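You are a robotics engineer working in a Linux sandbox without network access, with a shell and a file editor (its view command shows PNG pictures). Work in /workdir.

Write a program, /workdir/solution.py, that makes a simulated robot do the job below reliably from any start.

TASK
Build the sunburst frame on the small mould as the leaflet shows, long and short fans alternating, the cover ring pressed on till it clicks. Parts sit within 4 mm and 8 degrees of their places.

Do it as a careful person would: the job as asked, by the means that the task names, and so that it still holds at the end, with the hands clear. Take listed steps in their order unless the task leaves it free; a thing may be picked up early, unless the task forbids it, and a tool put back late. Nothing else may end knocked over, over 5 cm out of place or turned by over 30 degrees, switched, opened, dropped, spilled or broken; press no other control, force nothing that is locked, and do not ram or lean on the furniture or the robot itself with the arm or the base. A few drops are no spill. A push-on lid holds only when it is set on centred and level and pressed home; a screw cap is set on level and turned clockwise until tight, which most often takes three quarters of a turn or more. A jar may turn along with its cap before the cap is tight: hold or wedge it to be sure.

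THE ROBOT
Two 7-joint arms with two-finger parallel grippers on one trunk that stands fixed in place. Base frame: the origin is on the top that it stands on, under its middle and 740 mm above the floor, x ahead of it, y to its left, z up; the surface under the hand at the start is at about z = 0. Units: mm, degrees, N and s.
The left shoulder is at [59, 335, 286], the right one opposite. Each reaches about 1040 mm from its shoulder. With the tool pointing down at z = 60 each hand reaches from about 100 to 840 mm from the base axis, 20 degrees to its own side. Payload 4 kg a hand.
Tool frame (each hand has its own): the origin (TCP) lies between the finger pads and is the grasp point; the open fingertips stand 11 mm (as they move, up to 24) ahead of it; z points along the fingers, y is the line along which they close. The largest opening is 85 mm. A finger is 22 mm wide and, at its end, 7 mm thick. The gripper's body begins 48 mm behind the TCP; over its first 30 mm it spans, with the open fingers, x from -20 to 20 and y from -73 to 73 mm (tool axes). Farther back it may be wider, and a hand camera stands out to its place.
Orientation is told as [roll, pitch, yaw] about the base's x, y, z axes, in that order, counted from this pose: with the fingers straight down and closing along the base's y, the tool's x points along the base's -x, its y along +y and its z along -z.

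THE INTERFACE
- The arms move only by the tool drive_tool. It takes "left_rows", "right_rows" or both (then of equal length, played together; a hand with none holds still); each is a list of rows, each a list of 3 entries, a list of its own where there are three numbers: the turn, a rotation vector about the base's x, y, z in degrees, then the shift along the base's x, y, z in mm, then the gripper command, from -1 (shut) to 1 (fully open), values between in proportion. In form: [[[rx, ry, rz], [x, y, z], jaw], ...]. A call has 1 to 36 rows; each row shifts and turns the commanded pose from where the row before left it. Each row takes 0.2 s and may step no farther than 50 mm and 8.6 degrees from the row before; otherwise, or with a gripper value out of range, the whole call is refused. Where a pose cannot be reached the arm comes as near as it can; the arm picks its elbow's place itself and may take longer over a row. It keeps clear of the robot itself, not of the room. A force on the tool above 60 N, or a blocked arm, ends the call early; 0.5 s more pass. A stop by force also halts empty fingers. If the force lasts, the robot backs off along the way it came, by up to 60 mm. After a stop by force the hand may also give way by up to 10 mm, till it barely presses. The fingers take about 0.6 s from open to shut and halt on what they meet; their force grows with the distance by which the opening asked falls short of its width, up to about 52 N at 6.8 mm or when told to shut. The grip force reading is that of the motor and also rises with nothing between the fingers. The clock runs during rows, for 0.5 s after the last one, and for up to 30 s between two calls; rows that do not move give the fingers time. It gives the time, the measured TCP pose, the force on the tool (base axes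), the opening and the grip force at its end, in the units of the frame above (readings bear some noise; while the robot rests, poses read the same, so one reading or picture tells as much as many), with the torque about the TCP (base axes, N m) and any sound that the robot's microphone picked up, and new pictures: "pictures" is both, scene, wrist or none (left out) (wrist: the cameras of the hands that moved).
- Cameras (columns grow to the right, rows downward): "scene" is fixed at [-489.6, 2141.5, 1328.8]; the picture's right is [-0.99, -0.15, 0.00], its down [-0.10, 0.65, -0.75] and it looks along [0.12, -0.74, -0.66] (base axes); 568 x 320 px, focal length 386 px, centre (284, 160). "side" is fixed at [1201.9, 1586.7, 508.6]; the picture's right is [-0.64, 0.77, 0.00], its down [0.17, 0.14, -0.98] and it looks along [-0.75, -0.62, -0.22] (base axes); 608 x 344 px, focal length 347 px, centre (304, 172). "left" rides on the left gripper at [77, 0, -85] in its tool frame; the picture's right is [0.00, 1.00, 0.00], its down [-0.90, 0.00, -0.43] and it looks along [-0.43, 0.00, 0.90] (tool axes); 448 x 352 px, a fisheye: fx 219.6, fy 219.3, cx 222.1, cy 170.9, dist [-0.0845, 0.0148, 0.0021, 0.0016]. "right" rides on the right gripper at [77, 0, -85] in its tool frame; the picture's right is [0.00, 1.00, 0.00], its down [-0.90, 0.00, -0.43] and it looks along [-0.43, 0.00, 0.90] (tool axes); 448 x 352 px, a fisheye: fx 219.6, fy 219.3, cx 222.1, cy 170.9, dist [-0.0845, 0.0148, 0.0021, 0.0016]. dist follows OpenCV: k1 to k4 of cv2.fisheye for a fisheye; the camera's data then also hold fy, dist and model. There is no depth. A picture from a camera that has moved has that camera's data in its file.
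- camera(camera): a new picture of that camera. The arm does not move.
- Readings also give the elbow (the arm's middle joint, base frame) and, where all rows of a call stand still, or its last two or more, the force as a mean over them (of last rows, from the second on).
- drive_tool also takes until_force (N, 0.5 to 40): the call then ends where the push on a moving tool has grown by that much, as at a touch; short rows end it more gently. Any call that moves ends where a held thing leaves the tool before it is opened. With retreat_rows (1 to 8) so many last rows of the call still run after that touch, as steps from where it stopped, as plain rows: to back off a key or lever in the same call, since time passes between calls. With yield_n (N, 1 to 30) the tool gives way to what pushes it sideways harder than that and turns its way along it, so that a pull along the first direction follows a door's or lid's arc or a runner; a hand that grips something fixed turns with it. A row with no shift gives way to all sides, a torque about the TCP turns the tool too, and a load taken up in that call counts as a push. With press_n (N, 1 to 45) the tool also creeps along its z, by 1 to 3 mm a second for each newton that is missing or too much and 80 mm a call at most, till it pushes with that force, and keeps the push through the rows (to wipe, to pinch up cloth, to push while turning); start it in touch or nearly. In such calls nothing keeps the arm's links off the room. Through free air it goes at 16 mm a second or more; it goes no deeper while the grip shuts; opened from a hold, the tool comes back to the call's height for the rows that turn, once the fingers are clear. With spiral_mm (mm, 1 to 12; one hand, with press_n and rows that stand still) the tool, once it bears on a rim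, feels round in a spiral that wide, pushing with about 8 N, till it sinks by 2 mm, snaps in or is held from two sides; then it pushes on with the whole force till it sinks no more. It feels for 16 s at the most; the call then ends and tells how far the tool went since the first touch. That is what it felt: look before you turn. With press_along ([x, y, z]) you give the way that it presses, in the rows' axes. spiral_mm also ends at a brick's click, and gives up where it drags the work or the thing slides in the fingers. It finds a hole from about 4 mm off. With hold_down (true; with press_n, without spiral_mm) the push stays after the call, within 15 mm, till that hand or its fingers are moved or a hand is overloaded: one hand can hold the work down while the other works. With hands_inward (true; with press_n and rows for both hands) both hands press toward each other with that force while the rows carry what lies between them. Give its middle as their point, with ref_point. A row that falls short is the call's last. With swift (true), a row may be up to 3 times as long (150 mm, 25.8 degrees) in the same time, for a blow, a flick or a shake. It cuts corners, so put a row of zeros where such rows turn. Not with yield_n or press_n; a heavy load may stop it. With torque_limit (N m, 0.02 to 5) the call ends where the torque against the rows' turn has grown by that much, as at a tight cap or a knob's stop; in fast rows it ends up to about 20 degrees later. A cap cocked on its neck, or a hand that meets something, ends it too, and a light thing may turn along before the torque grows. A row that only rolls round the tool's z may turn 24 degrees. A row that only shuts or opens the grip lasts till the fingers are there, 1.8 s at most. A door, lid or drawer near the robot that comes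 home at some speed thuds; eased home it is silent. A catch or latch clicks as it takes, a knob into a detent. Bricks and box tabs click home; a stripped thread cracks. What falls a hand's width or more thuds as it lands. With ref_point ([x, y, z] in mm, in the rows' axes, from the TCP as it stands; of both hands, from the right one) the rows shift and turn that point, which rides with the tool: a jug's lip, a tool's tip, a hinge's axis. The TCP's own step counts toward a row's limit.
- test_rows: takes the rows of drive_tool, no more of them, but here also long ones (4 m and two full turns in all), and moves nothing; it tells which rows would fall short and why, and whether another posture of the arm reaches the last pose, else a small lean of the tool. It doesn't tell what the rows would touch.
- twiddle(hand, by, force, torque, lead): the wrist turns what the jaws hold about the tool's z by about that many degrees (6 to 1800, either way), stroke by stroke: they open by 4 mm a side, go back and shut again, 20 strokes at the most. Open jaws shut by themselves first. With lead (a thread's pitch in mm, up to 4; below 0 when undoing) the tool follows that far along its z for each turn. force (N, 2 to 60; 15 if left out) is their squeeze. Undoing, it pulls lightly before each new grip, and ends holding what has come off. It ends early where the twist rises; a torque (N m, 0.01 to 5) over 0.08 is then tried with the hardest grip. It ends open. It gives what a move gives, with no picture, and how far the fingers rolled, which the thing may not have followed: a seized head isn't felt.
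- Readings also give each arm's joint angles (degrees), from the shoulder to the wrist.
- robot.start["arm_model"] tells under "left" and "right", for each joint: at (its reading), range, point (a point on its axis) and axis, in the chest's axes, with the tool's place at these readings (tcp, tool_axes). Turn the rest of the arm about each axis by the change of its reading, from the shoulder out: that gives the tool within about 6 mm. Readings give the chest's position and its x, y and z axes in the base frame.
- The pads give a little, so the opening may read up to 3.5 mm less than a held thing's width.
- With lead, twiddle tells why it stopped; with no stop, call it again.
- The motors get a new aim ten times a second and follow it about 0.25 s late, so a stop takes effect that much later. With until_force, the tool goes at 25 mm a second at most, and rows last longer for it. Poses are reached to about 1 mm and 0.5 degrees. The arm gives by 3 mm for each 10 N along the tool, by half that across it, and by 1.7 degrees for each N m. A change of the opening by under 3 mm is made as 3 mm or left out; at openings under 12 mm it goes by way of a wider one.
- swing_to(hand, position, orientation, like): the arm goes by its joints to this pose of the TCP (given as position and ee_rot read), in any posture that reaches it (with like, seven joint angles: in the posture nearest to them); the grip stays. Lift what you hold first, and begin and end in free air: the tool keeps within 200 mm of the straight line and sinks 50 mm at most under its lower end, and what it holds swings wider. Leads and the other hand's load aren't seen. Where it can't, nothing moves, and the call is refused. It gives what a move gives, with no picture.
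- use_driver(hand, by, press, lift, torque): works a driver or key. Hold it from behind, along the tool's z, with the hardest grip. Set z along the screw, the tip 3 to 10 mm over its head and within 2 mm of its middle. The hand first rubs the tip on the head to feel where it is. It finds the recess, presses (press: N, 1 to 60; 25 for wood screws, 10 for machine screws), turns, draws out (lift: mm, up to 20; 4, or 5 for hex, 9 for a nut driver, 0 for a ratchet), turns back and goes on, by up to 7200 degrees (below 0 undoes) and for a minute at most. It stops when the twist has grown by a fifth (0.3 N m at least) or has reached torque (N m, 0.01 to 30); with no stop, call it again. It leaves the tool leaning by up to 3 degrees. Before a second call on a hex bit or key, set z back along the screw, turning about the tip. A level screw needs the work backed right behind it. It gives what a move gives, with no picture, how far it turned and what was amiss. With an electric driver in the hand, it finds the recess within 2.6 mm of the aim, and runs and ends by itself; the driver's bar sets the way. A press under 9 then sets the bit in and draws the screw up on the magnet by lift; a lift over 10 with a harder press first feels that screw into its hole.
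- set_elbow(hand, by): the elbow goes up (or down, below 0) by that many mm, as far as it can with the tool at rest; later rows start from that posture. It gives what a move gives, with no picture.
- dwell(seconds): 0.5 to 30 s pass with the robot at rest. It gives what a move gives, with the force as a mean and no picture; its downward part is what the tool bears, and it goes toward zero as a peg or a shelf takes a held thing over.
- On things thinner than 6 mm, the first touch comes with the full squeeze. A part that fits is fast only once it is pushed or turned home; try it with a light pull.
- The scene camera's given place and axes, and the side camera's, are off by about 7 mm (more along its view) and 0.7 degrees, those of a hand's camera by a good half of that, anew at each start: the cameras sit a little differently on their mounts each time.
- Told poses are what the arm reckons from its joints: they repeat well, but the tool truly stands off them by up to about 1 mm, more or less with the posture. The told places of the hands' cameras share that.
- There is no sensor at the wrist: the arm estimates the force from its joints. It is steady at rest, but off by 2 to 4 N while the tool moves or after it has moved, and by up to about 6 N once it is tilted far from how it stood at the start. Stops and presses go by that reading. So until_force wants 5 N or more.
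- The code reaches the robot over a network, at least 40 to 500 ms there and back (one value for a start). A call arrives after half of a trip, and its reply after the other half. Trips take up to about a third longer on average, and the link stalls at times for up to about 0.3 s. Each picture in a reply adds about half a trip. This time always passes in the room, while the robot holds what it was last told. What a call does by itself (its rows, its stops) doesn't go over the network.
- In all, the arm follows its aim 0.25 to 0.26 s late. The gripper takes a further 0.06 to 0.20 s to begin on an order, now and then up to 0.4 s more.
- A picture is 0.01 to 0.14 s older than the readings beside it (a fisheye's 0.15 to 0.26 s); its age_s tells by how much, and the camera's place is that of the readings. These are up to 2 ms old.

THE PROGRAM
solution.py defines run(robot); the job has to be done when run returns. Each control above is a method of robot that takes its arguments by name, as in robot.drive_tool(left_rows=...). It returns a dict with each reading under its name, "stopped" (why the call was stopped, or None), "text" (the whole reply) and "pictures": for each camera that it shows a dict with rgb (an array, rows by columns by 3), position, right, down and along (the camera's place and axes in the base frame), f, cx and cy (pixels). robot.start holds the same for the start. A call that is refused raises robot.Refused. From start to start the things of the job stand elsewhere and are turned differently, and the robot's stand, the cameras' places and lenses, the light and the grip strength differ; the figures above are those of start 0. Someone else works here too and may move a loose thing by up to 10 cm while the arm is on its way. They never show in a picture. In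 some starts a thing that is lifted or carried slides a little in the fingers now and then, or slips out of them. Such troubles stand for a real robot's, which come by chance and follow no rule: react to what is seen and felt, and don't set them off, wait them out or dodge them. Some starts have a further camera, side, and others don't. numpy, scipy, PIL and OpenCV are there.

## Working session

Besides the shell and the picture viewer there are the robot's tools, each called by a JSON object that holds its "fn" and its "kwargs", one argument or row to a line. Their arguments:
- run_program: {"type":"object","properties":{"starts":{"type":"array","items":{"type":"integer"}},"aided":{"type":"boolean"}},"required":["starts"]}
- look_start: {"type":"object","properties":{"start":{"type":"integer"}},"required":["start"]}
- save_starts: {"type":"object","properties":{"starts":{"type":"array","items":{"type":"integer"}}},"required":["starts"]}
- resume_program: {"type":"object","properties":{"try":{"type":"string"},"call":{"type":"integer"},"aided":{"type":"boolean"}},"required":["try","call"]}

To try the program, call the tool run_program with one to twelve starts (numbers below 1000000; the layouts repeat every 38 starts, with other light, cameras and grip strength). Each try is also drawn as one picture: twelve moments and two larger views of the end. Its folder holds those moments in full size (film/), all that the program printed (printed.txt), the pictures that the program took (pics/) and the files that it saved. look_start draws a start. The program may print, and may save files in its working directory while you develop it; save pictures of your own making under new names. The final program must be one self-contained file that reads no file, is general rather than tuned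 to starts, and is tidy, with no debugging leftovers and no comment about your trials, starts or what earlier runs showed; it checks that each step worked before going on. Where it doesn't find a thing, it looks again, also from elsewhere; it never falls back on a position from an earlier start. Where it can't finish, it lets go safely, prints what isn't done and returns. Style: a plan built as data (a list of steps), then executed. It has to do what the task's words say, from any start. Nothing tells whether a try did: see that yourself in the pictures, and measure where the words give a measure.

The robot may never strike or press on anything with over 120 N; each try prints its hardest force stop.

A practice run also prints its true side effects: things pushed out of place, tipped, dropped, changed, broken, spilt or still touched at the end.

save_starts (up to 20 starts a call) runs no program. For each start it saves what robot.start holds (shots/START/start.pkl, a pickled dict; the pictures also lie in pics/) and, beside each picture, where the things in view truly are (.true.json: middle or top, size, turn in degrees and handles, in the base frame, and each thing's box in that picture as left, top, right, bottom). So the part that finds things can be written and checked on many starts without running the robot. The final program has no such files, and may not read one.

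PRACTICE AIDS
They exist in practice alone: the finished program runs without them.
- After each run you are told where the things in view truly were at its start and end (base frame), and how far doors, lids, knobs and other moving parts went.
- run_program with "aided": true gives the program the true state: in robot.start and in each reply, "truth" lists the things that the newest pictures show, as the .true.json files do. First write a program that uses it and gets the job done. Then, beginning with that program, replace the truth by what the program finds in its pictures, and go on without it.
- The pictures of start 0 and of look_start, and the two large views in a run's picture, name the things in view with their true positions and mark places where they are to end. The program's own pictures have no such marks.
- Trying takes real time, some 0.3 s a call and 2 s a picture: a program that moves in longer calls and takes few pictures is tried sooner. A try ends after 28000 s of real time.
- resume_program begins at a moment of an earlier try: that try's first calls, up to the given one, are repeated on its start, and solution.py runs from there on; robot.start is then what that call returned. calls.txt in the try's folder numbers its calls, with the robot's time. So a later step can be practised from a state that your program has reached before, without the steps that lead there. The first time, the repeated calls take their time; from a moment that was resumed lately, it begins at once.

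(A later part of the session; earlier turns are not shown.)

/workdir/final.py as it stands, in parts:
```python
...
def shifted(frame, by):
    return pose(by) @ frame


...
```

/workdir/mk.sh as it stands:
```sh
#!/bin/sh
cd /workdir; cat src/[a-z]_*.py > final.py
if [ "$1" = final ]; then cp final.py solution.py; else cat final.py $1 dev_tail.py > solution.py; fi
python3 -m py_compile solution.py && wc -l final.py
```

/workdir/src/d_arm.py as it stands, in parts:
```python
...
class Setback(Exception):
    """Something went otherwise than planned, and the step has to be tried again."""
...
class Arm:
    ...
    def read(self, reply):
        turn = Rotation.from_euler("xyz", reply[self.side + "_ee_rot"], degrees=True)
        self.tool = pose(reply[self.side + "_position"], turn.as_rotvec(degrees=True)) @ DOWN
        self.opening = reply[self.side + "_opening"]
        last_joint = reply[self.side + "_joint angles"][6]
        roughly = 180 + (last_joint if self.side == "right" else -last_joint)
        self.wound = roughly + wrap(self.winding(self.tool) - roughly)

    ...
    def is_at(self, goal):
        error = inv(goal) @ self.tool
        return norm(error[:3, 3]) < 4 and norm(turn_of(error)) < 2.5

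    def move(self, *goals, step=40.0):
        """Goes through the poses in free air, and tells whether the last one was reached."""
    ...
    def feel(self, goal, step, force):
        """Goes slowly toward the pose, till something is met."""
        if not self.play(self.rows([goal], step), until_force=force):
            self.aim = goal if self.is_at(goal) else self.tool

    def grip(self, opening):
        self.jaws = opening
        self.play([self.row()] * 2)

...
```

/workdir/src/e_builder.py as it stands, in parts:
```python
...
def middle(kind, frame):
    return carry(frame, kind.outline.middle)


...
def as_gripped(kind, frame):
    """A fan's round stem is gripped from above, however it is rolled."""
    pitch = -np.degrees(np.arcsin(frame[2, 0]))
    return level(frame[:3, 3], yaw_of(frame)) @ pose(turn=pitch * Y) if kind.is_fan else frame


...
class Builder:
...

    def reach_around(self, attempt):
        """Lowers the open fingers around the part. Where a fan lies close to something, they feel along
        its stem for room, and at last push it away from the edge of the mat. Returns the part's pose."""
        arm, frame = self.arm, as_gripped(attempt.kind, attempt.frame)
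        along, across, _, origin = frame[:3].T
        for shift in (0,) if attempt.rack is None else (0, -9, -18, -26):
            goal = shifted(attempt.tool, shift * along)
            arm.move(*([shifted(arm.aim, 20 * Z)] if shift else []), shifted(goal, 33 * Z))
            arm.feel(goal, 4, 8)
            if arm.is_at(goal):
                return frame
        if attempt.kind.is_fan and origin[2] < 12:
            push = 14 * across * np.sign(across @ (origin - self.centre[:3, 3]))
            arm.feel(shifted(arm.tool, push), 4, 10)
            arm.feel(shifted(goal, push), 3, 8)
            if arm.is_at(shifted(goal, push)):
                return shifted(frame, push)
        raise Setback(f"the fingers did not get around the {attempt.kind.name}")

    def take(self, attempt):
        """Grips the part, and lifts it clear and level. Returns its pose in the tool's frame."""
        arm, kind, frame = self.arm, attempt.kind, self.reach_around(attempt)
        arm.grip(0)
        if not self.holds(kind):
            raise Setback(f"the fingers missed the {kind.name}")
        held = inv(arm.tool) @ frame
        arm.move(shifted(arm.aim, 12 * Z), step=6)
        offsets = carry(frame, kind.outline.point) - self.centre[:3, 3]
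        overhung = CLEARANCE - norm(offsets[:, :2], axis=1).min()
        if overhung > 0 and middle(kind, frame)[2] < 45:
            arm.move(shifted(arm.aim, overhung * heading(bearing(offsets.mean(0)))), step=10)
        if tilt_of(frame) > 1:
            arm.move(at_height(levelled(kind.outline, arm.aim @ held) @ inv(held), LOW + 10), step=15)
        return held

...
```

View /workdir/v/a.png

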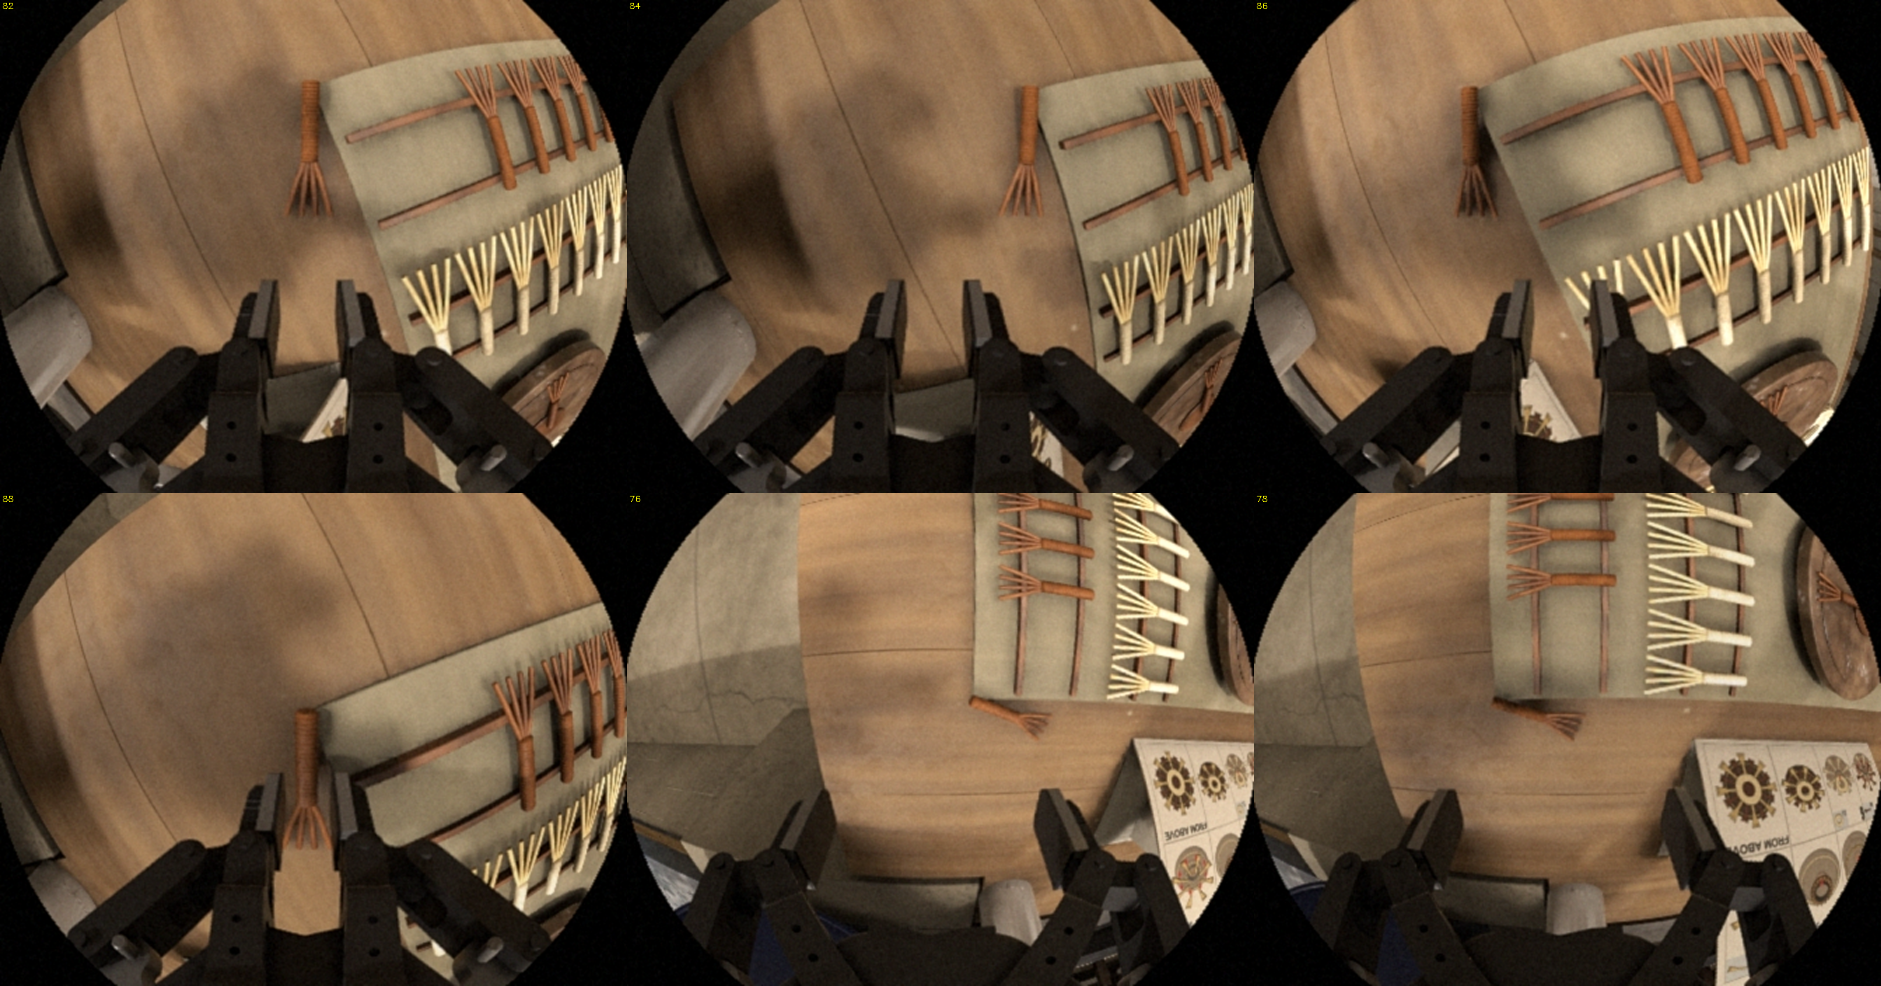

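```bash
cd /workdir && python3 - <<'E'
p='src/e_builder.py'; s=open(p).read()
a=s.index('    def reach_around'); b=s.index('    def take(')
s=s[:a]+'''    def reach_around(self, attempt):
        """Lowers the open fingers around the part. Where a fan lies close to something, they feel along
        its stem for room; failing that, they push it away from the edge of the mat for the next try."""
        arm, kind = self.arm, attempt.kind
        along, across, _, origin = as_gripped(kind, attempt.frame)[:3].T
        for shift in (0,) if attempt.rack is None else (0, -9, -18, -26):
            goal = shifted(attempt.tool, shift * along)
            arm.move(*([shifted(arm.aim, 20 * Z)] if shift else []), shifted(goal, 33 * Z))
            arm.feel(goal, 4, 8)
            if arm.is_at(goal):
                return
        if kind.is_fan and middle(kind, attempt.frame)[2] < 12:
            away = across * np.sign(across @ (origin - self.centre[:3, 3]))
            arm.feel(shifted(arm.tool, 22 * away), 4, 10)
        raise Setback(f"the fingers did not get around the {kind.name}")

'''+s[b:]
s=s.replace('''        arm, kind, frame = self.arm, attempt.kind, self.reach_around(attempt)
        arm.grip(0)''','''        arm, kind, frame = self.arm, attempt.kind, as_gripped(attempt.kind, attempt.frame)
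        self.reach_around(attempt)
        arm.grip(0)''')
open(p,'w').write(s)
E
./mk.sh
```

```text
1113 final.py
```

{"fn": "run_program", "kwargs": {
  "starts": [78,80,81,82,86,87,89,102,103,105,106,109]
}}

```text
start 78: the program ran to its end; ended at 680 s after 386 calls; force stops 0; side effects: none; picture: runs/017_start78/film.png
truly, at the start (base frame, mm): outer hoop middle [528.0, -342.0, 15.0], turned 90.0 degrees; slotted ring middle [528.0, -342.0, 18.0], turned 90.0 degrees; long ray fan middle [727.0, 215.0, 22.0], turned 90.0 degrees; long ray fan middle [685.0, 215.0, 22.0], turned 90.0 degrees; long ray fan middle [643.0, 215.0, 22.0], turned 90.0 degrees; long ray fan middle [601.0, 215.0, 22.0], turned 90.0 degrees; long ray fan middle [559.0, 215.0, 22.0], turned 90.0 degrees; long ray fan middle [517.0, 215.0, 22.0], turned 90.0 degrees; long ray fan middle [475.0, 215.0, 22.0], turned 90.0 degrees; long ray fan middle [433.0, 215.0, 22.0], turned 90.0 degrees; short ray fan middle [727.0, 346.0, 22.0], turned 90.0 degrees; short ray fan middle [685.0, 346.0, 22.0], turned 90.0 degrees; short ray fan middle [643.0, 346.0, 22.0], turned 90.0 degrees; short ray fan middle [601.0, 345.0, 22.0], turned 90.0 degrees; short ray fan middle [559.0, 345.0, 22.0], turned 90.0 degrees; short ray fan middle [517.0, 345.0, 22.0], turned 90.0 degrees
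truly, at the end (base frame, mm): outer hoop middle [556.0, -20.0, 60.0], turned 90.0 degrees; slotted ring middle [554.0, -20.0, 66.0], turned 91.0 degrees; long ray fan middle [483.0, 50.0, 68.0], turned 134.0 degrees; long ray fan middle [554.0, 79.0, 68.0], turned 89.0 degrees; long ray fan middle [453.0, -21.0, 68.0], turned 180.0 degrees; long ray fan middle [484.0, -91.0, 68.0], turned -136.0 degrees; long ray fan middle [555.0, -121.0, 68.0], turned -90.0 degrees; long ray fan middle [626.0, -90.0, 68.0], turned -45.0 degrees; long ray fan middle [624.0, 53.0, 68.0], turned 47.0 degrees; long ray fan middle [655.0, -19.0, 68.0], turned 0.0 degrees; short ray fan middle [469.0, 14.0, 68.0], turned 158.0 degrees; short ray fan middle [518.0, 65.0, 68.0], turned 112.0 degrees; short ray fan middle [472.0, -56.0, 68.0], turned -157.0 degrees; short ray fan middle [521.0, -105.0, 68.0], turned -111.0 degrees; short ray fan middle [638.0, -53.0, 68.0], turned -21.0 degrees; short ray fan middle [591.0, -103.0, 68.0], turned -65.0 degrees
The sunburst frame is built.

start 80: the program ran to its end; ended at 786 s after 438 calls; force stops 0; side effects: none; picture: runs/017_start80/film.png
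truly, at the start (base frame, mm): outer hoop middle [528.0, -342.0, 15.0], turned 90.0 degrees; slotted ring middle [528.0, -342.0, 18.0], turned 90.0 degrees; long ray fan middle [727.0, 216.0, 22.0], turned 90.0 degrees; long ray fan middle [685.0, 216.0, 22.0], turned 90.0 degrees; long ray fan middle [643.0, 216.0, 22.0], turned 90.0 degrees; long ray fan middle [601.0, 216.0, 22.0], turned 90.0 degrees; long ray fan middle [559.0, 216.0, 22.0], turned 90.0 degrees; long ray fan middle [517.0, 216.0, 22.0], turned 90.0 degrees; long ray fan middle [475.0, 216.0, 22.0], turned 90.0 degrees; long ray fan middle [433.0, 216.0, 22.0], turned 90.0 degrees; short ray fan middle [727.0, 346.0, 22.0], turned 90.0 degrees; short ray fan middle [685.0, 346.0, 22.0], turned 90.0 degrees; short ray fan middle [643.0, 346.0, 22.0], turned 90.0 degrees; short ray fan middle [601.0, 346.0, 22.0], turned 90.0 degrees; short ray fan middle [559.0, 346.0, 22.0], turned 90.0 degrees; short ray fan middle [517.0, 346.0, 22.0], turned 90.0 degrees
truly, at the end (base frame, mm): outer hoop middle [555.0, -20.0, 60.0], turned 90.0 degrees; slotted ring middle [556.0, -18.0, 66.0], turned 89.0 degrees; long ray fan middle [484.0, 53.0, 68.0], turned 137.0 degrees; long ray fan middle [557.0, 82.0, 68.0], turned 91.0 degrees; long ray fan middle [455.0, -18.0, 68.0], turned -179.0 degrees; long ray fan middle [485.0, -89.0, 68.0], turned -135.0 degrees; long ray fan middle [555.0, -119.0, 68.0], turned -91.0 degrees; long ray fan middle [627.0, -90.0, 68.0], turned -46.0 degrees; long ray fan middle [658.0, -20.0, 68.0], turned -1.0 degrees; long ray fan middle [629.0, 52.0, 68.0], turned 45.0 degrees; short ray fan middle [522.0, 66.0, 68.0], turned 114.0 degrees; short ray fan middle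 [640.0, 15.0, 68.0], turned 22.0 degrees; short ray fan middle [472.0, 18.0, 68.0], turned 157.0 degrees; short ray fan middle [520.0, -101.0, 68.0], turned -115.0 degrees; short ray fan middle [470.0, -52.0, 68.0], turned -158.0 degrees; short ray fan middle [589.0, -102.0, 68.0], turned -70.0 degrees
The sunburst frame is built.

start 81: the program ran to its end; ended at 742 s after 387 calls; force stops 0; side effects: none; picture: runs/017_start81/film.png
truly, at the start (base frame, mm): outer hoop middle [528.0, -342.0, 15.0], turned 90.0 degrees; slotted ring middle [528.0, -342.0, 18.0], turned 90.0 degrees; long ray fan middle [727.0, 216.0, 22.0], turned 90.0 degrees; long ray fan middle [685.0, 216.0, 22.0], turned 90.0 degrees; long ray fan middle [643.0, 216.0, 22.0], turned 90.0 degrees; long ray fan middle [601.0, 216.0, 22.0], turned 90.0 degrees; long ray fan middle [559.0, 216.0, 22.0], turned 90.0 degrees; long ray fan middle [517.0, 216.0, 22.0], turned 90.0 degrees; long ray fan middle [475.0, 216.0, 22.0], turned 90.0 degrees; long ray fan middle [433.0, 216.0, 22.0], turned 90.0 degrees; short ray fan middle [727.0, 346.0, 22.0], turned 90.0 degrees; short ray fan middle [685.0, 346.0, 22.0], turned 90.0 degrees; short ray fan middle [643.0, 346.0, 22.0], turned 90.0 degrees; short ray fan middle [601.0, 346.0, 22.0], turned 90.0 degrees; short ray fan middle [559.0, 346.0, 22.0], turned 90.0 degrees; short ray fan middle [517.0, 346.0, 22.0], turned 90.0 degrees
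truly, at the end (base frame, mm): outer hoop middle [557.0, -20.0, 60.0], turned 90.0 degrees; slotted ring middle [557.0, -20.0, 66.0], turned 90.0 degrees; long ray fan middle [456.0, -20.0, 68.0], turned 180.0 degrees; long ray fan middle [485.0, 51.0, 68.0], turned 136.0 degrees; long ray fan middle [556.0, 81.0, 68.0], turned 91.0 degrees; long ray fan middle [485.0, -92.0, 68.0], turned -134.0 degrees; long ray fan middle [557.0, -121.0, 68.0], turned -89.0 degrees; long ray fan middle [628.0, -90.0, 68.0], turned -44.0 degrees; long ray fan middle [656.0, -19.0, 68.0], turned 0.0 degrees; long ray fan middle [627.0, 52.0, 68.0], turned 46.0 degrees; short ray fan middle [592.0, 63.0, 68.0], turned 66.0 degrees; short ray fan middle [642.0, 15.0, 68.0], turned 22.0 degrees; short ray fan middle [522.0, 64.0, 68.0], turned 113.0 degrees; short ray fan middle [641.0, -55.0, 68.0], turned -22.0 degrees; short ray fan middle [473.0, 15.0, 68.0], turned 157.0 degrees; short ray fan middle [590.0, -103.0, 68.0], turned -68.0 degrees
The sunburst frame is built.

start 82: the program ran to its end; ended at 793 s after 422 calls; force stops 0; side effects: none; picture: runs/017_start82/film.png
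truly, at the start (base frame, mm): outer hoop middle [528.0, -342.0, 15.0], turned 90.0 degrees; slotted ring middle [528.0, -342.0, 18.0], turned 90.0 degrees; long ray fan middle [727.0, 215.0, 22.0], turned 90.0 degrees; long ray fan middle [685.0, 215.0, 22.0], turned 90.0 degrees; long ray fan middle [643.0, 215.0, 22.0], turned 90.0 degrees; long ray fan middle [601.0, 215.0, 22.0], turned 90.0 degrees; long ray fan middle [559.0, 215.0, 22.0], turned 90.0 degrees; long ray fan middle [517.0, 215.0, 22.0], turned 90.0 degrees; long ray fan middle [475.0, 215.0, 22.0], turned 90.0 degrees; long ray fan middle [433.0, 215.0, 22.0], turned 90.0 degrees; short ray fan middle [727.0, 346.0, 22.0], turned 90.0 degrees; short ray fan middle [685.0, 346.0, 22.0], turned 90.0 degrees; short ray fan middle [643.0, 346.0, 22.0], turned 90.0 degrees; short ray fan middle [601.0, 345.0, 22.0], turned 90.0 degrees; short ray fan middle [559.0, 345.0, 22.0], turned 90.0 degrees; short ray fan middle [517.0, 345.0, 22.0], turned 90.0 degrees
truly, at the end (base frame, mm): outer hoop middle [556.0, -20.0, 60.0], turned 90.0 degrees; slotted ring middle [555.0, -21.0, 66.0], turned 88.0 degrees; long ray fan middle [484.0, 53.0, 68.0], turned 135.0 degrees; long ray fan middle [557.0, 81.0, 68.0], turned 90.0 degrees; long ray fan middle [456.0, -19.0, 68.0], turned -180.0 degrees; long ray fan middle [483.0, -91.0, 68.0], turned -134.0 degrees; long ray fan middle [554.0, -120.0, 68.0], turned -89.0 degrees; long ray fan middle [626.0, -92.0, 68.0], turned -44.0 degrees; long ray fan middle [629.0, 50.0, 68.0], turned 45.0 degrees; long ray fan middle [656.0, -21.0, 68.0], turned 1.0 degrees; short ray fan middle [594.0, 63.0, 68.0], turned 65.0 degrees; short ray fan middle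 [642.0, 13.0, 68.0], turned 21.0 degrees; short ray fan middle [641.0, -58.0, 68.0], turned -22.0 degrees; short ray fan middle [523.0, 65.0, 68.0], turned 111.0 degrees; short ray fan middle [472.0, -53.0, 68.0], turned -158.0 degrees; short ray fan middle [473.0, 17.0, 68.0], turned 155.0 degrees
The sunburst frame is built.

start 86: the program ran to its end; ended at 942 s after 433 calls; force stops 0; side effects: none; picture: runs/017_start86/film.png
truly, at the start (base frame, mm): outer hoop middle [478.0, -342.0, 15.0], turned 90.0 degrees; slotted ring middle [478.0, -342.0, 18.0], turned 90.0 degrees; long ray fan middle [677.0, 215.0, 22.0], turned 90.0 degrees; long ray fan middle [635.0, 215.0, 22.0], turned 90.0 degrees; long ray fan middle [593.0, 215.0, 22.0], turned 90.0 degrees; long ray fan middle [551.0, 215.0, 22.0], turned 90.0 degrees; long ray fan middle [509.0, 215.0, 22.0], turned 90.0 degrees; long ray fan middle [467.0, 215.0, 22.0], turned 90.0 degrees; long ray fan middle [425.0, 215.0, 22.0], turned 90.0 degrees; long ray fan middle [383.0, 215.0, 22.0], turned 90.0 degrees; short ray fan middle [677.0, 345.0, 22.0], turned 90.0 degrees; short ray fan middle [635.0, 345.0, 22.0], turned 90.0 degrees; short ray fan middle [593.0, 345.0, 22.0], turned 90.0 degrees; short ray fan middle [551.0, 345.0, 22.0], turned 90.0 degrees; short ray fan middle [509.0, 345.0, 22.0], turned 90.0 degrees; short ray fan middle [467.0, 345.0, 22.0], turned 90.0 degrees
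truly, at the end (base frame, mm): outer hoop middle [505.0, -20.0, 60.0], turned 90.0 degrees; slotted ring middle [505.0, -20.0, 66.0], turned 89.0 degrees; long ray fan middle [434.0, 52.0, 68.0], turned 136.0 degrees; long ray fan middle [505.0, 81.0, 68.0], turned 91.0 degrees; long ray fan middle [403.0, -20.0, 68.0], turned -179.0 degrees; long ray fan middle [433.0, -90.0, 68.0], turned -135.0 degrees; long ray fan middle [504.0, -121.0, 68.0], turned -90.0 degrees; long ray fan middle [575.0, -92.0, 68.0], turned -45.0 degrees; long ray fan middle [605.0, -22.0, 68.0], turned 0.0 degrees; long ray fan middle [577.0, 49.0, 68.0], turned 44.0 degrees; short ray fan middle [420.0, -54.0, 68.0], turned -158.0 degrees; short ray fan middle [421.0, 17.0, 68.0], turned 156.0 degrees; short ray fan middle [472.0, 65.0, 68.0], turned 112.0 degrees; short ray fan middle [468.0, -104.0, 68.0], turned -113.0 degrees; short ray fan middle [588.0, -57.0, 68.0], turned -24.0 degrees; short ray fan middle [538.0, -106.0, 68.0], turned -69.0 degrees
The sunburst frame is built.

start 87: the program ran to its end; ended at 714 s after 399 calls; force stops 0; side effects: none; picture: runs/017_start87/film.png
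truly, at the start (base frame, mm): outer hoop middle [528.0, -342.0, 15.0], turned 90.0 degrees; slotted ring middle [528.0, -342.0, 18.0], turned 90.0 degrees; long ray fan middle [727.0, 216.0, 22.0], turned 90.0 degrees; long ray fan middle [685.0, 216.0, 22.0], turned 90.0 degrees; long ray fan middle [643.0, 216.0, 22.0], turned 90.0 degrees; long ray fan middle [601.0, 216.0, 22.0], turned 90.0 degrees; long ray fan middle [559.0, 216.0, 22.0], turned 90.0 degrees; long ray fan middle [517.0, 216.0, 22.0], turned 90.0 degrees; long ray fan middle [475.0, 216.0, 22.0], turned 90.0 degrees; long ray fan middle [433.0, 216.0, 22.0], turned 90.0 degrees; short ray fan middle [727.0, 346.0, 22.0], turned 90.0 degrees; short ray fan middle [685.0, 346.0, 22.0], turned 90.0 degrees; short ray fan middle [643.0, 346.0, 22.0], turned 90.0 degrees; short ray fan middle [601.0, 346.0, 22.0], turned 90.0 degrees; short ray fan middle [559.0, 346.0, 22.0], turned 90.0 degrees; short ray fan middle [517.0, 346.0, 22.0], turned 90.0 degrees
truly, at the end (base frame, mm): outer hoop middle [557.0, -21.0, 60.0], turned 90.0 degrees; slotted ring middle [554.0, -20.0, 66.0], turned 90.0 degrees; long ray fan middle [482.0, 51.0, 68.0], turned 135.0 degrees; long ray fan middle [554.0, 80.0, 68.0], turned 90.0 degrees; long ray fan middle [453.0, -21.0, 68.0], turned -179.0 degrees; long ray fan middle [484.0, -92.0, 68.0], turned -133.0 degrees; long ray fan middle [555.0, -121.0, 68.0], turned -89.0 degrees; long ray fan middle [625.0, -90.0, 68.0], turned -45.0 degrees; long ray fan middle [654.0, -19.0, 68.0], turned 0.0 degrees; long ray fan middle [625.0, 51.0, 68.0], turned 44.0 degrees; short ray fan middle [519.0, 65.0, 68.0], turned 113.0 degrees; short ray fan middle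 [470.0, 14.0, 68.0], turned 158.0 degrees; short ray fan middle [470.0, -56.0, 68.0], turned -155.0 degrees; short ray fan middle [588.0, 64.0, 68.0], turned 67.0 degrees; short ray fan middle [520.0, -105.0, 68.0], turned -111.0 degrees; short ray fan middle [638.0, -54.0, 68.0], turned -22.0 degrees
The sunburst frame is built.

start 89: the program ran to its end; ended at 740 s after 415 calls; force stops 0; side effects: none; picture: runs/017_start89/film.png
truly, at the start (base frame, mm): outer hoop middle [528.0, -342.0, 15.0], turned 90.0 degrees; slotted ring middle [528.0, -342.0, 18.0], turned 90.0 degrees; long ray fan middle [727.0, 215.0, 22.0], turned 90.0 degrees; long ray fan middle [685.0, 215.0, 22.0], turned 90.0 degrees; long ray fan middle [643.0, 215.0, 22.0], turned 90.0 degrees; long ray fan middle [601.0, 215.0, 22.0], turned 90.0 degrees; long ray fan middle [559.0, 215.0, 22.0], turned 90.0 degrees; long ray fan middle [517.0, 215.0, 22.0], turned 90.0 degrees; long ray fan middle [475.0, 215.0, 22.0], turned 90.0 degrees; long ray fan middle [433.0, 215.0, 22.0], turned 90.0 degrees; short ray fan middle [727.0, 346.0, 22.0], turned 90.0 degrees; short ray fan middle [685.0, 346.0, 22.0], turned 90.0 degrees; short ray fan middle [643.0, 346.0, 22.0], turned 90.0 degrees; short ray fan middle [601.0, 345.0, 22.0], turned 90.0 degrees; short ray fan middle [559.0, 345.0, 22.0], turned 90.0 degrees; short ray fan middle [517.0, 345.0, 22.0], turned 90.0 degrees
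truly, at the end (base frame, mm): outer hoop middle [556.0, -21.0, 60.0], turned 90.0 degrees; slotted ring middle [556.0, -20.0, 66.0], turned 91.0 degrees; long ray fan middle [454.0, -22.0, 68.0], turned -179.0 degrees; long ray fan middle [483.0, 50.0, 68.0], turned 136.0 degrees; long ray fan middle [554.0, 81.0, 68.0], turned 90.0 degrees; long ray fan middle [485.0, -94.0, 68.0], turned -133.0 degrees; long ray fan middle [558.0, -122.0, 68.0], turned -88.0 degrees; long ray fan middle [629.0, -90.0, 68.0], turned -43.0 degrees; long ray fan middle [656.0, -18.0, 68.0], turned 0.0 degrees; long ray fan middle [626.0, 53.0, 68.0], turned 45.0 degrees; short ray fan middle [519.0, 63.0, 68.0], turned 115.0 degrees; short ray fan middle [471.0, 13.0, 68.0], turned 160.0 degrees; short ray fan middle [472.0, -58.0, 68.0], turned -154.0 degrees; short ray fan middle [639.0, 16.0, 68.0], turned 23.0 degrees; short ray fan middle [523.0, -107.0, 68.0], turned -109.0 degrees; short ray fan middle [642.0, -53.0, 68.0], turned -21.0 degrees
The sunburst frame is built.

start 102: the program ran to its end; ended at 836 s after 413 calls; force stops 0; side effects: none; picture: runs/017_start102/film.png
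truly, at the start (base frame, mm): outer hoop middle [528.0, -342.0, 15.0], turned 90.0 degrees; slotted ring middle [528.0, -342.0, 18.0], turned 90.0 degrees; long ray fan middle [727.0, 216.0, 22.0], turned 90.0 degrees; long ray fan middle [685.0, 216.0, 22.0], turned 90.0 degrees; long ray fan middle [643.0, 216.0, 22.0], turned 90.0 degrees; long ray fan middle [601.0, 216.0, 22.0], turned 90.0 degrees; long ray fan middle [559.0, 216.0, 22.0], turned 90.0 degrees; long ray fan middle [517.0, 216.0, 22.0], turned 90.0 degrees; long ray fan middle [475.0, 216.0, 22.0], turned 90.0 degrees; long ray fan middle [433.0, 216.0, 22.0], turned 90.0 degrees; short ray fan middle [727.0, 346.0, 22.0], turned 90.0 degrees; short ray fan middle [685.0, 346.0, 22.0], turned 90.0 degrees; short ray fan middle [643.0, 346.0, 22.0], turned 90.0 degrees; short ray fan middle [601.0, 346.0, 22.0], turned 90.0 degrees; short ray fan middle [559.0, 346.0, 22.0], turned 90.0 degrees; short ray fan middle [517.0, 346.0, 22.0], turned 90.0 degrees
truly, at the end (base frame, mm): outer hoop middle [556.0, -20.0, 60.0], turned 90.0 degrees; slotted ring middle [556.0, -18.0, 66.0], turned 91.0 degrees; long ray fan middle [485.0, 52.0, 68.0], turned 135.0 degrees; long ray fan middle [555.0, 84.0, 68.0], turned 90.0 degrees; long ray fan middle [455.0, -19.0, 68.0], turned 180.0 degrees; long ray fan middle [486.0, -90.0, 68.0], turned -135.0 degrees; long ray fan middle [556.0, -118.0, 68.0], turned -91.0 degrees; long ray fan middle [628.0, -89.0, 68.0], turned -46.0 degrees; long ray fan middle [656.0, -17.0, 68.0], turned -1.0 degrees; long ray fan middle [626.0, 53.0, 68.0], turned 44.0 degrees; short ray fan middle [519.0, 67.0, 68.0], turned 112.0 degrees; short ray fan middle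 [468.0, 16.0, 68.0], turned 158.0 degrees; short ray fan middle [639.0, 18.0, 68.0], turned 22.0 degrees; short ray fan middle [472.0, -55.0, 68.0], turned -157.0 degrees; short ray fan middle [641.0, -52.0, 68.0], turned -23.0 degrees; short ray fan middle [523.0, -102.0, 68.0], turned -111.0 degrees
The sunburst frame is built.

start 103: the program ran to its end; ended at 830 s after 403 calls; force stops 0; side effects: none; picture: runs/017_start103/film.png
truly, at the start (base frame, mm): outer hoop middle [528.0, -342.0, 15.0], turned 90.0 degrees; slotted ring middle [528.0, -342.0, 18.0], turned 90.0 degrees; long ray fan middle [727.0, 216.0, 22.0], turned 90.0 degrees; long ray fan middle [685.0, 216.0, 22.0], turned 90.0 degrees; long ray fan middle [643.0, 216.0, 22.0], turned 90.0 degrees; long ray fan middle [601.0, 216.0, 22.0], turned 90.0 degrees; long ray fan middle [559.0, 216.0, 22.0], turned 90.0 degrees; long ray fan middle [517.0, 216.0, 22.0], turned 90.0 degrees; long ray fan middle [475.0, 216.0, 22.0], turned 90.0 degrees; long ray fan middle [433.0, 216.0, 22.0], turned 90.0 degrees; short ray fan middle [727.0, 346.0, 22.0], turned 90.0 degrees; short ray fan middle [685.0, 346.0, 22.0], turned 90.0 degrees; short ray fan middle [643.0, 346.0, 22.0], turned 90.0 degrees; short ray fan middle [601.0, 346.0, 22.0], turned 90.0 degrees; short ray fan middle [559.0, 346.0, 22.0], turned 90.0 degrees; short ray fan middle [517.0, 346.0, 22.0], turned 90.0 degrees
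truly, at the end (base frame, mm): outer hoop middle [556.0, -20.0, 60.0], turned 90.0 degrees; slotted ring middle [555.0, -20.0, 66.0], turned 90.0 degrees; long ray fan middle [556.0, -121.0, 68.0], turned -88.0 degrees; long ray fan middle [483.0, -93.0, 68.0], turned -133.0 degrees; long ray fan middle [454.0, -20.0, 68.0], turned -179.0 degrees; long ray fan middle [482.0, 52.0, 68.0], turned 135.0 degrees; long ray fan middle [555.0, 82.0, 68.0], turned 89.0 degrees; long ray fan middle [627.0, -92.0, 68.0], turned -44.0 degrees; long ray fan middle [655.0, -20.0, 68.0], turned 1.0 degrees; long ray fan middle [627.0, 51.0, 68.0], turned 45.0 degrees; short ray fan middle [520.0, 65.0, 68.0], turned 113.0 degrees; short ray fan middle [470.0, -56.0, 68.0], turned -156.0 degrees; short ray fan middle [471.0, 14.0, 68.0], turned 158.0 degrees; short ray fan middle [520.0, -106.0, 68.0], turned -110.0 degrees; short ray fan middle [640.0, -56.0, 68.0], turned -22.0 degrees; short ray fan middle [591.0, -105.0, 68.0], turned -66.0 degrees
The sunburst frame is built.

start 105: the program ran to its end; ended at 875 s after 429 calls; force stops 0; side effects: none; picture: runs/017_start105/film.png
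truly, at the start (base frame, mm): outer hoop middle [528.0, -342.0, 15.0], turned 90.0 degrees; slotted ring middle [528.0, -342.0, 18.0], turned 90.0 degrees; long ray fan middle [727.0, 215.0, 22.0], turned 90.0 degrees; long ray fan middle [685.0, 215.0, 22.0], turned 90.0 degrees; long ray fan middle [643.0, 215.0, 22.0], turned 90.0 degrees; long ray fan middle [601.0, 215.0, 22.0], turned 90.0 degrees; long ray fan middle [559.0, 215.0, 22.0], turned 90.0 degrees; long ray fan middle [517.0, 215.0, 22.0], turned 90.0 degrees; long ray fan middle [475.0, 215.0, 22.0], turned 90.0 degrees; long ray fan middle [433.0, 215.0, 22.0], turned 90.0 degrees; short ray fan middle [727.0, 346.0, 22.0], turned 90.0 degrees; short ray fan middle [685.0, 346.0, 22.0], turned 90.0 degrees; short ray fan middle [643.0, 346.0, 22.0], turned 90.0 degrees; short ray fan middle [601.0, 345.0, 22.0], turned 90.0 degrees; short ray fan middle [559.0, 345.0, 22.0], turned 90.0 degrees; short ray fan middle [517.0, 345.0, 22.0], turned 90.0 degrees
truly, at the end (base frame, mm): outer hoop middle [556.0, -21.0, 60.0], turned 90.0 degrees; slotted ring middle [555.0, -21.0, 66.0], turned 89.0 degrees; long ray fan middle [484.0, 51.0, 68.0], turned 135.0 degrees; long ray fan middle [557.0, 80.0, 68.0], turned 89.0 degrees; long ray fan middle [455.0, -21.0, 68.0], turned -179.0 degrees; long ray fan middle [485.0, -93.0, 68.0], turned -133.0 degrees; long ray fan middle [556.0, -122.0, 68.0], turned -88.0 degrees; long ray fan middle [629.0, -93.0, 68.0], turned -43.0 degrees; long ray fan middle [657.0, -20.0, 68.0], turned 1.0 degrees; long ray fan middle [627.0, 50.0, 68.0], turned 45.0 degrees; short ray fan middle [521.0, 63.0, 68.0], turned 113.0 degrees; short ray fan middle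 [639.0, 14.0, 68.0], turned 23.0 degrees; short ray fan middle [471.0, 13.0, 68.0], turned 160.0 degrees; short ray fan middle [639.0, -56.0, 68.0], turned -22.0 degrees; short ray fan middle [471.0, -56.0, 68.0], turned -155.0 degrees; short ray fan middle [521.0, -106.0, 68.0], turned -110.0 degrees
The sunburst frame is built.

start 106: the program ran to its end; ended at 1063 s after 533 calls; force stops 0; side effects: none; picture: runs/017_start106/film.png
truly, at the start (base frame, mm): outer hoop middle [478.0, -342.0, 15.0], turned 90.0 degrees; slotted ring middle [478.0, -342.0, 18.0], turned 90.0 degrees; long ray fan middle [677.0, 215.0, 22.0], turned 90.0 degrees; long ray fan middle [635.0, 215.0, 22.0], turned 90.0 degrees; long ray fan middle [593.0, 215.0, 22.0], turned 90.0 degrees; long ray fan middle [551.0, 215.0, 22.0], turned 90.0 degrees; long ray fan middle [509.0, 215.0, 22.0], turned 90.0 degrees; long ray fan middle [467.0, 215.0, 22.0], turned 90.0 degrees; long ray fan middle [425.0, 215.0, 22.0], turned 90.0 degrees; long ray fan middle [383.0, 215.0, 22.0], turned 90.0 degrees; short ray fan middle [677.0, 346.0, 22.0], turned 90.0 degrees; short ray fan middle [635.0, 346.0, 22.0], turned 90.0 degrees; short ray fan middle [593.0, 346.0, 22.0], turned 90.0 degrees; short ray fan middle [551.0, 345.0, 22.0], turned 90.0 degrees; short ray fan middle [509.0, 345.0, 22.0], turned 90.0 degrees; short ray fan middle [467.0, 345.0, 22.0], turned 90.0 degrees
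truly, at the end (base frame, mm): outer hoop middle [508.0, -20.0, 60.0], turned 90.0 degrees; slotted ring middle [506.0, -20.0, 66.0], turned 90.0 degrees; long ray fan middle [436.0, -92.0, 68.0], turned -134.0 degrees; long ray fan middle [434.0, 50.0, 68.0], turned 135.0 degrees; long ray fan middle [505.0, 82.0, 68.0], turned 91.0 degrees; long ray fan middle [405.0, -21.0, 68.0], turned -180.0 degrees; long ray fan middle [578.0, -90.0, 68.0], turned -43.0 degrees; long ray fan middle [508.0, -120.0, 68.0], turned -88.0 degrees; long ray fan middle [608.0, -18.0, 68.0], turned 3.0 degrees; long ray fan middle [578.0, 53.0, 68.0], turned 47.0 degrees; short ray fan middle [591.0, 16.0, 68.0], turned 24.0 degrees; short ray fan middle [423.0, 13.0, 68.0], turned 158.0 degrees; short ray fan middle [470.0, 64.0, 68.0], turned 113.0 degrees; short ray fan middle [423.0, -56.0, 68.0], turned -157.0 degrees; short ray fan middle [590.0, -54.0, 68.0], turned -21.0 degrees; short ray fan middle [473.0, -105.0, 68.0], turned -111.0 degrees
The sunburst frame is built.

start 109: the program ran to its end; ended at 1002 s after 403 calls; force stops 0; side effects: none; picture: runs/017_start109/film.png
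truly, at the start (base frame, mm): outer hoop middle [428.0, -392.0, 15.0], turned 90.0 degrees; slotted ring middle [428.0, -392.0, 18.0], turned 90.0 degrees; long ray fan middle [627.0, 165.0, 22.0], turned 90.0 degrees; long ray fan middle [585.0, 165.0, 22.0], turned 90.0 degrees; long ray fan middle [543.0, 165.0, 22.0], turned 90.0 degrees; long ray fan middle [501.0, 165.0, 22.0], turned 90.0 degrees; long ray fan middle [459.0, 165.0, 22.0], turned 90.0 degrees; long ray fan middle [417.0, 165.0, 22.0], turned 90.0 degrees; long ray fan middle [375.0, 165.0, 22.0], turned 90.0 degrees; long ray fan middle [333.0, 165.0, 22.0], turned 90.0 degrees; short ray fan middle [627.0, 296.0, 22.0], turned 90.0 degrees; short ray fan middle [585.0, 296.0, 22.0], turned 90.0 degrees; short ray fan middle [543.0, 296.0, 22.0], turned 90.0 degrees; short ray fan middle [501.0, 295.0, 22.0], turned 90.0 degrees; short ray fan middle [459.0, 295.0, 22.0], turned 90.0 degrees; short ray fan middle [417.0, 295.0, 22.0], turned 90.0 degrees
truly, at the end (base frame, mm): outer hoop middle [454.0, -71.0, 60.0], turned 91.0 degrees; slotted ring middle [454.0, -70.0, 66.0], turned 90.0 degrees; long ray fan middle [574.0, -168.0, 51.0], turned -53.0 degrees; long ray fan middle [454.0, -171.0, 68.0], turned -91.0 degrees; long ray fan middle [351.0, -71.0, 68.0], turned -180.0 degrees; long ray fan middle [382.0, 2.0, 68.0], turned 135.0 degrees; long ray fan middle [381.0, -142.0, 68.0], turned -136.0 degrees; long ray fan middle [454.0, 32.0, 68.0], turned 90.0 degrees; long ray fan middle [526.0, -141.0, 68.0], turned -45.0 degrees; long ray fan middle [555.0, -70.0, 68.0], turned 1.0 degrees; short ray fan middle [627.0, 296.0, 22.0], turned 90.0 degrees; short ray fan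 middle [585.0, 296.0, 22.0], turned 90.0 degrees; short ray fan middle [543.0, 296.0, 22.0], turned 90.0 degrees; short ray fan middle [501.0, 295.0, 22.0], turned 90.0 degrees; short ray fan middle [459.0, 295.0, 22.0], turned 90.0 degrees; short ray fan middle [417.0, 295.0, 22.0], turned 90.0 degrees
Stopped: no long fan was found. Not done: lay a long fan in slot 14; lay a short fan in slot 1; lay a short fan in slot 3; lay a short fan in slot 5; lay a short fan in slot 7; lay a short fan in slot 9; lay a short fan in slot 11; lay a short fan in slot 13; lay a short fan in slot 15; keep the fans uncovered; check the fans; set the cover ring on; press the cover ring till it clicks; check the frame
```

```bash
cd /workdir; for d in runs/017_*; do echo "== $d $(grep real $d/log.txt | cut -d' ' -f3 | cut -c1-6)"; grep -n '\*\* \|not seated\|heard' $d/log.txt | cut -c1-170 | sed 's/until_force.*Fz/../; s/stopped in row.*{/{/' | head -24; done
```

```text
== runs/017_start102 941.56
650:  #402 t807 r n10 press_n=45 [556.8, -17.7, 98.7] [0.1, 0.5, -157.4] Fz 45.5 op 85.7  {'heard': 'snap'}
== runs/017_start103 938.31
638:  #392 t802 r n10 press_n=35 [554.7, -20.6, 99.2] [0.0, 0.5, -157.3] Fz 35.6 op 85.7  {'heard': 'snap'}
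== runs/017_start105 984.26
621:  ** setback stopped in row 4 (right hand): the held thing left the tool; the commanded pose is now the measured one
633:  !! not seated cover ring 0
698:  #418 t846 r n10 press_n=45 [554.7, -21.9, 99.3] [0.1, 0.6, -157.7] Fz 44.4 op 85.5  {'heard': 'snap'}
== runs/017_start106 1211.1
71:  ** setback the hoop did not go into its place
86:  !! not seated hoop 0
188:  #125 t258 l n14 [558.3, 132.1, 130.1] [-0.3, 0.2, 108.7] Fz 0.9 op 0.0 stopped in row 7 (left hand): the held thing left the tool; the commanded pose is now the mea
189:  ** setback stopped in row 7 (left hand): the held thing left the tool; the commanded pose is now the measured one
201:  !! not seated long fan 2
592:  ** setback the short fan did not go into its place
607:  !! not seated short fan 11
633:  !! not seated long fan 2
640:  ** setback fans have shifted
865:  #522 t1035 r n10 press_n=35 [507.5, -19.7, 99.0] [0.0, 0.3, -157.4] Fz 35.3 op 85.6  {'heard': 'snap'}
== runs/017_start109 1149.3
97:  ** setback stopped in row 6 (right hand): the held thing left the tool; the commanded pose is now the measured one
109:  !! not seated hoop 0
337:  !! not seated long fan 10
342:  !! not seated long fan 10
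347:  !! not seated long fan 10
356:  !! not seated long fan 10
359:  ** setback the long fan does not sit in its place
== runs/017_start78 774.74
613:  #375 t654 r n10 press_n=25 [554.1, -18.4, 99.5] [0.0, 0.3, -157.4] Fz 24.3 op 85.5  {'heard': 'snap'}
== runs/017_start80 919.96
71:  ** setback the hoop did not go into its place
86:  !! not seated hoop 0
689:  #427 t760 r n10 press_n=45 [554.6, -18.6, 99.0] [0.0, 0.3, -157.5] Fz 44.9 op 85.5  {'heard': 'snap'}
== runs/017_start81 836.34
614:  #376 t715 r n10 press_n=35 [556.6, -19.6, 99.0] [0.1, 0.5, -157.3] Fz 35.0 op 85.7  {'heard': 'snap'}
== runs/017_start82 919.68
89:  !! not seated slotted ring 0
92:  ** setback the slotted ring was not where it had been seen
617:  ** setback stopped in row 4 (right hand): the held thing left the tool; the commanded pose is now the measured one
629:  !! not seated cover ring 0
694:  #411 t766 r n10 press_n=45 [556.7, -17.8, 99.4] [0.4, 0.4, -157.5] Fz 44.7 op 86.5  {'heard': 'snap'}
== runs/017_start86 1041.6
71:  ** setback the hoop did not go into its place
86:  !! not seated hoop 0
684:  #422 t912 r n10 press_n=25 [504.4, -20.8, 99.4] [0.1, 0.3, -157.5] Fz 25.2 op 85.6  {'heard': 'snap'}
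== runs/017_start87 818.72
62:  !! not seated hoop 0
65:  ** setback the hoop was not where it had been seen
637:  #388 t688 r n10 press_n=45 [555.0, -18.6, 99.0] [0.3, 0.6, -157.2] Fz 44.7 op 86.0  {'heard': 'snap'}
== runs/017_start89 820.20
62:  !! not seated hoop 0
65:  ** setback the hoop was not where it had been seen
661:  #404 t714 r n10 press_n=25 [556.0, -20.8, 99.5] [0.1, 0.2, -157.3] Fz 24.2 op 85.6  {'heard': 'snap'}
```

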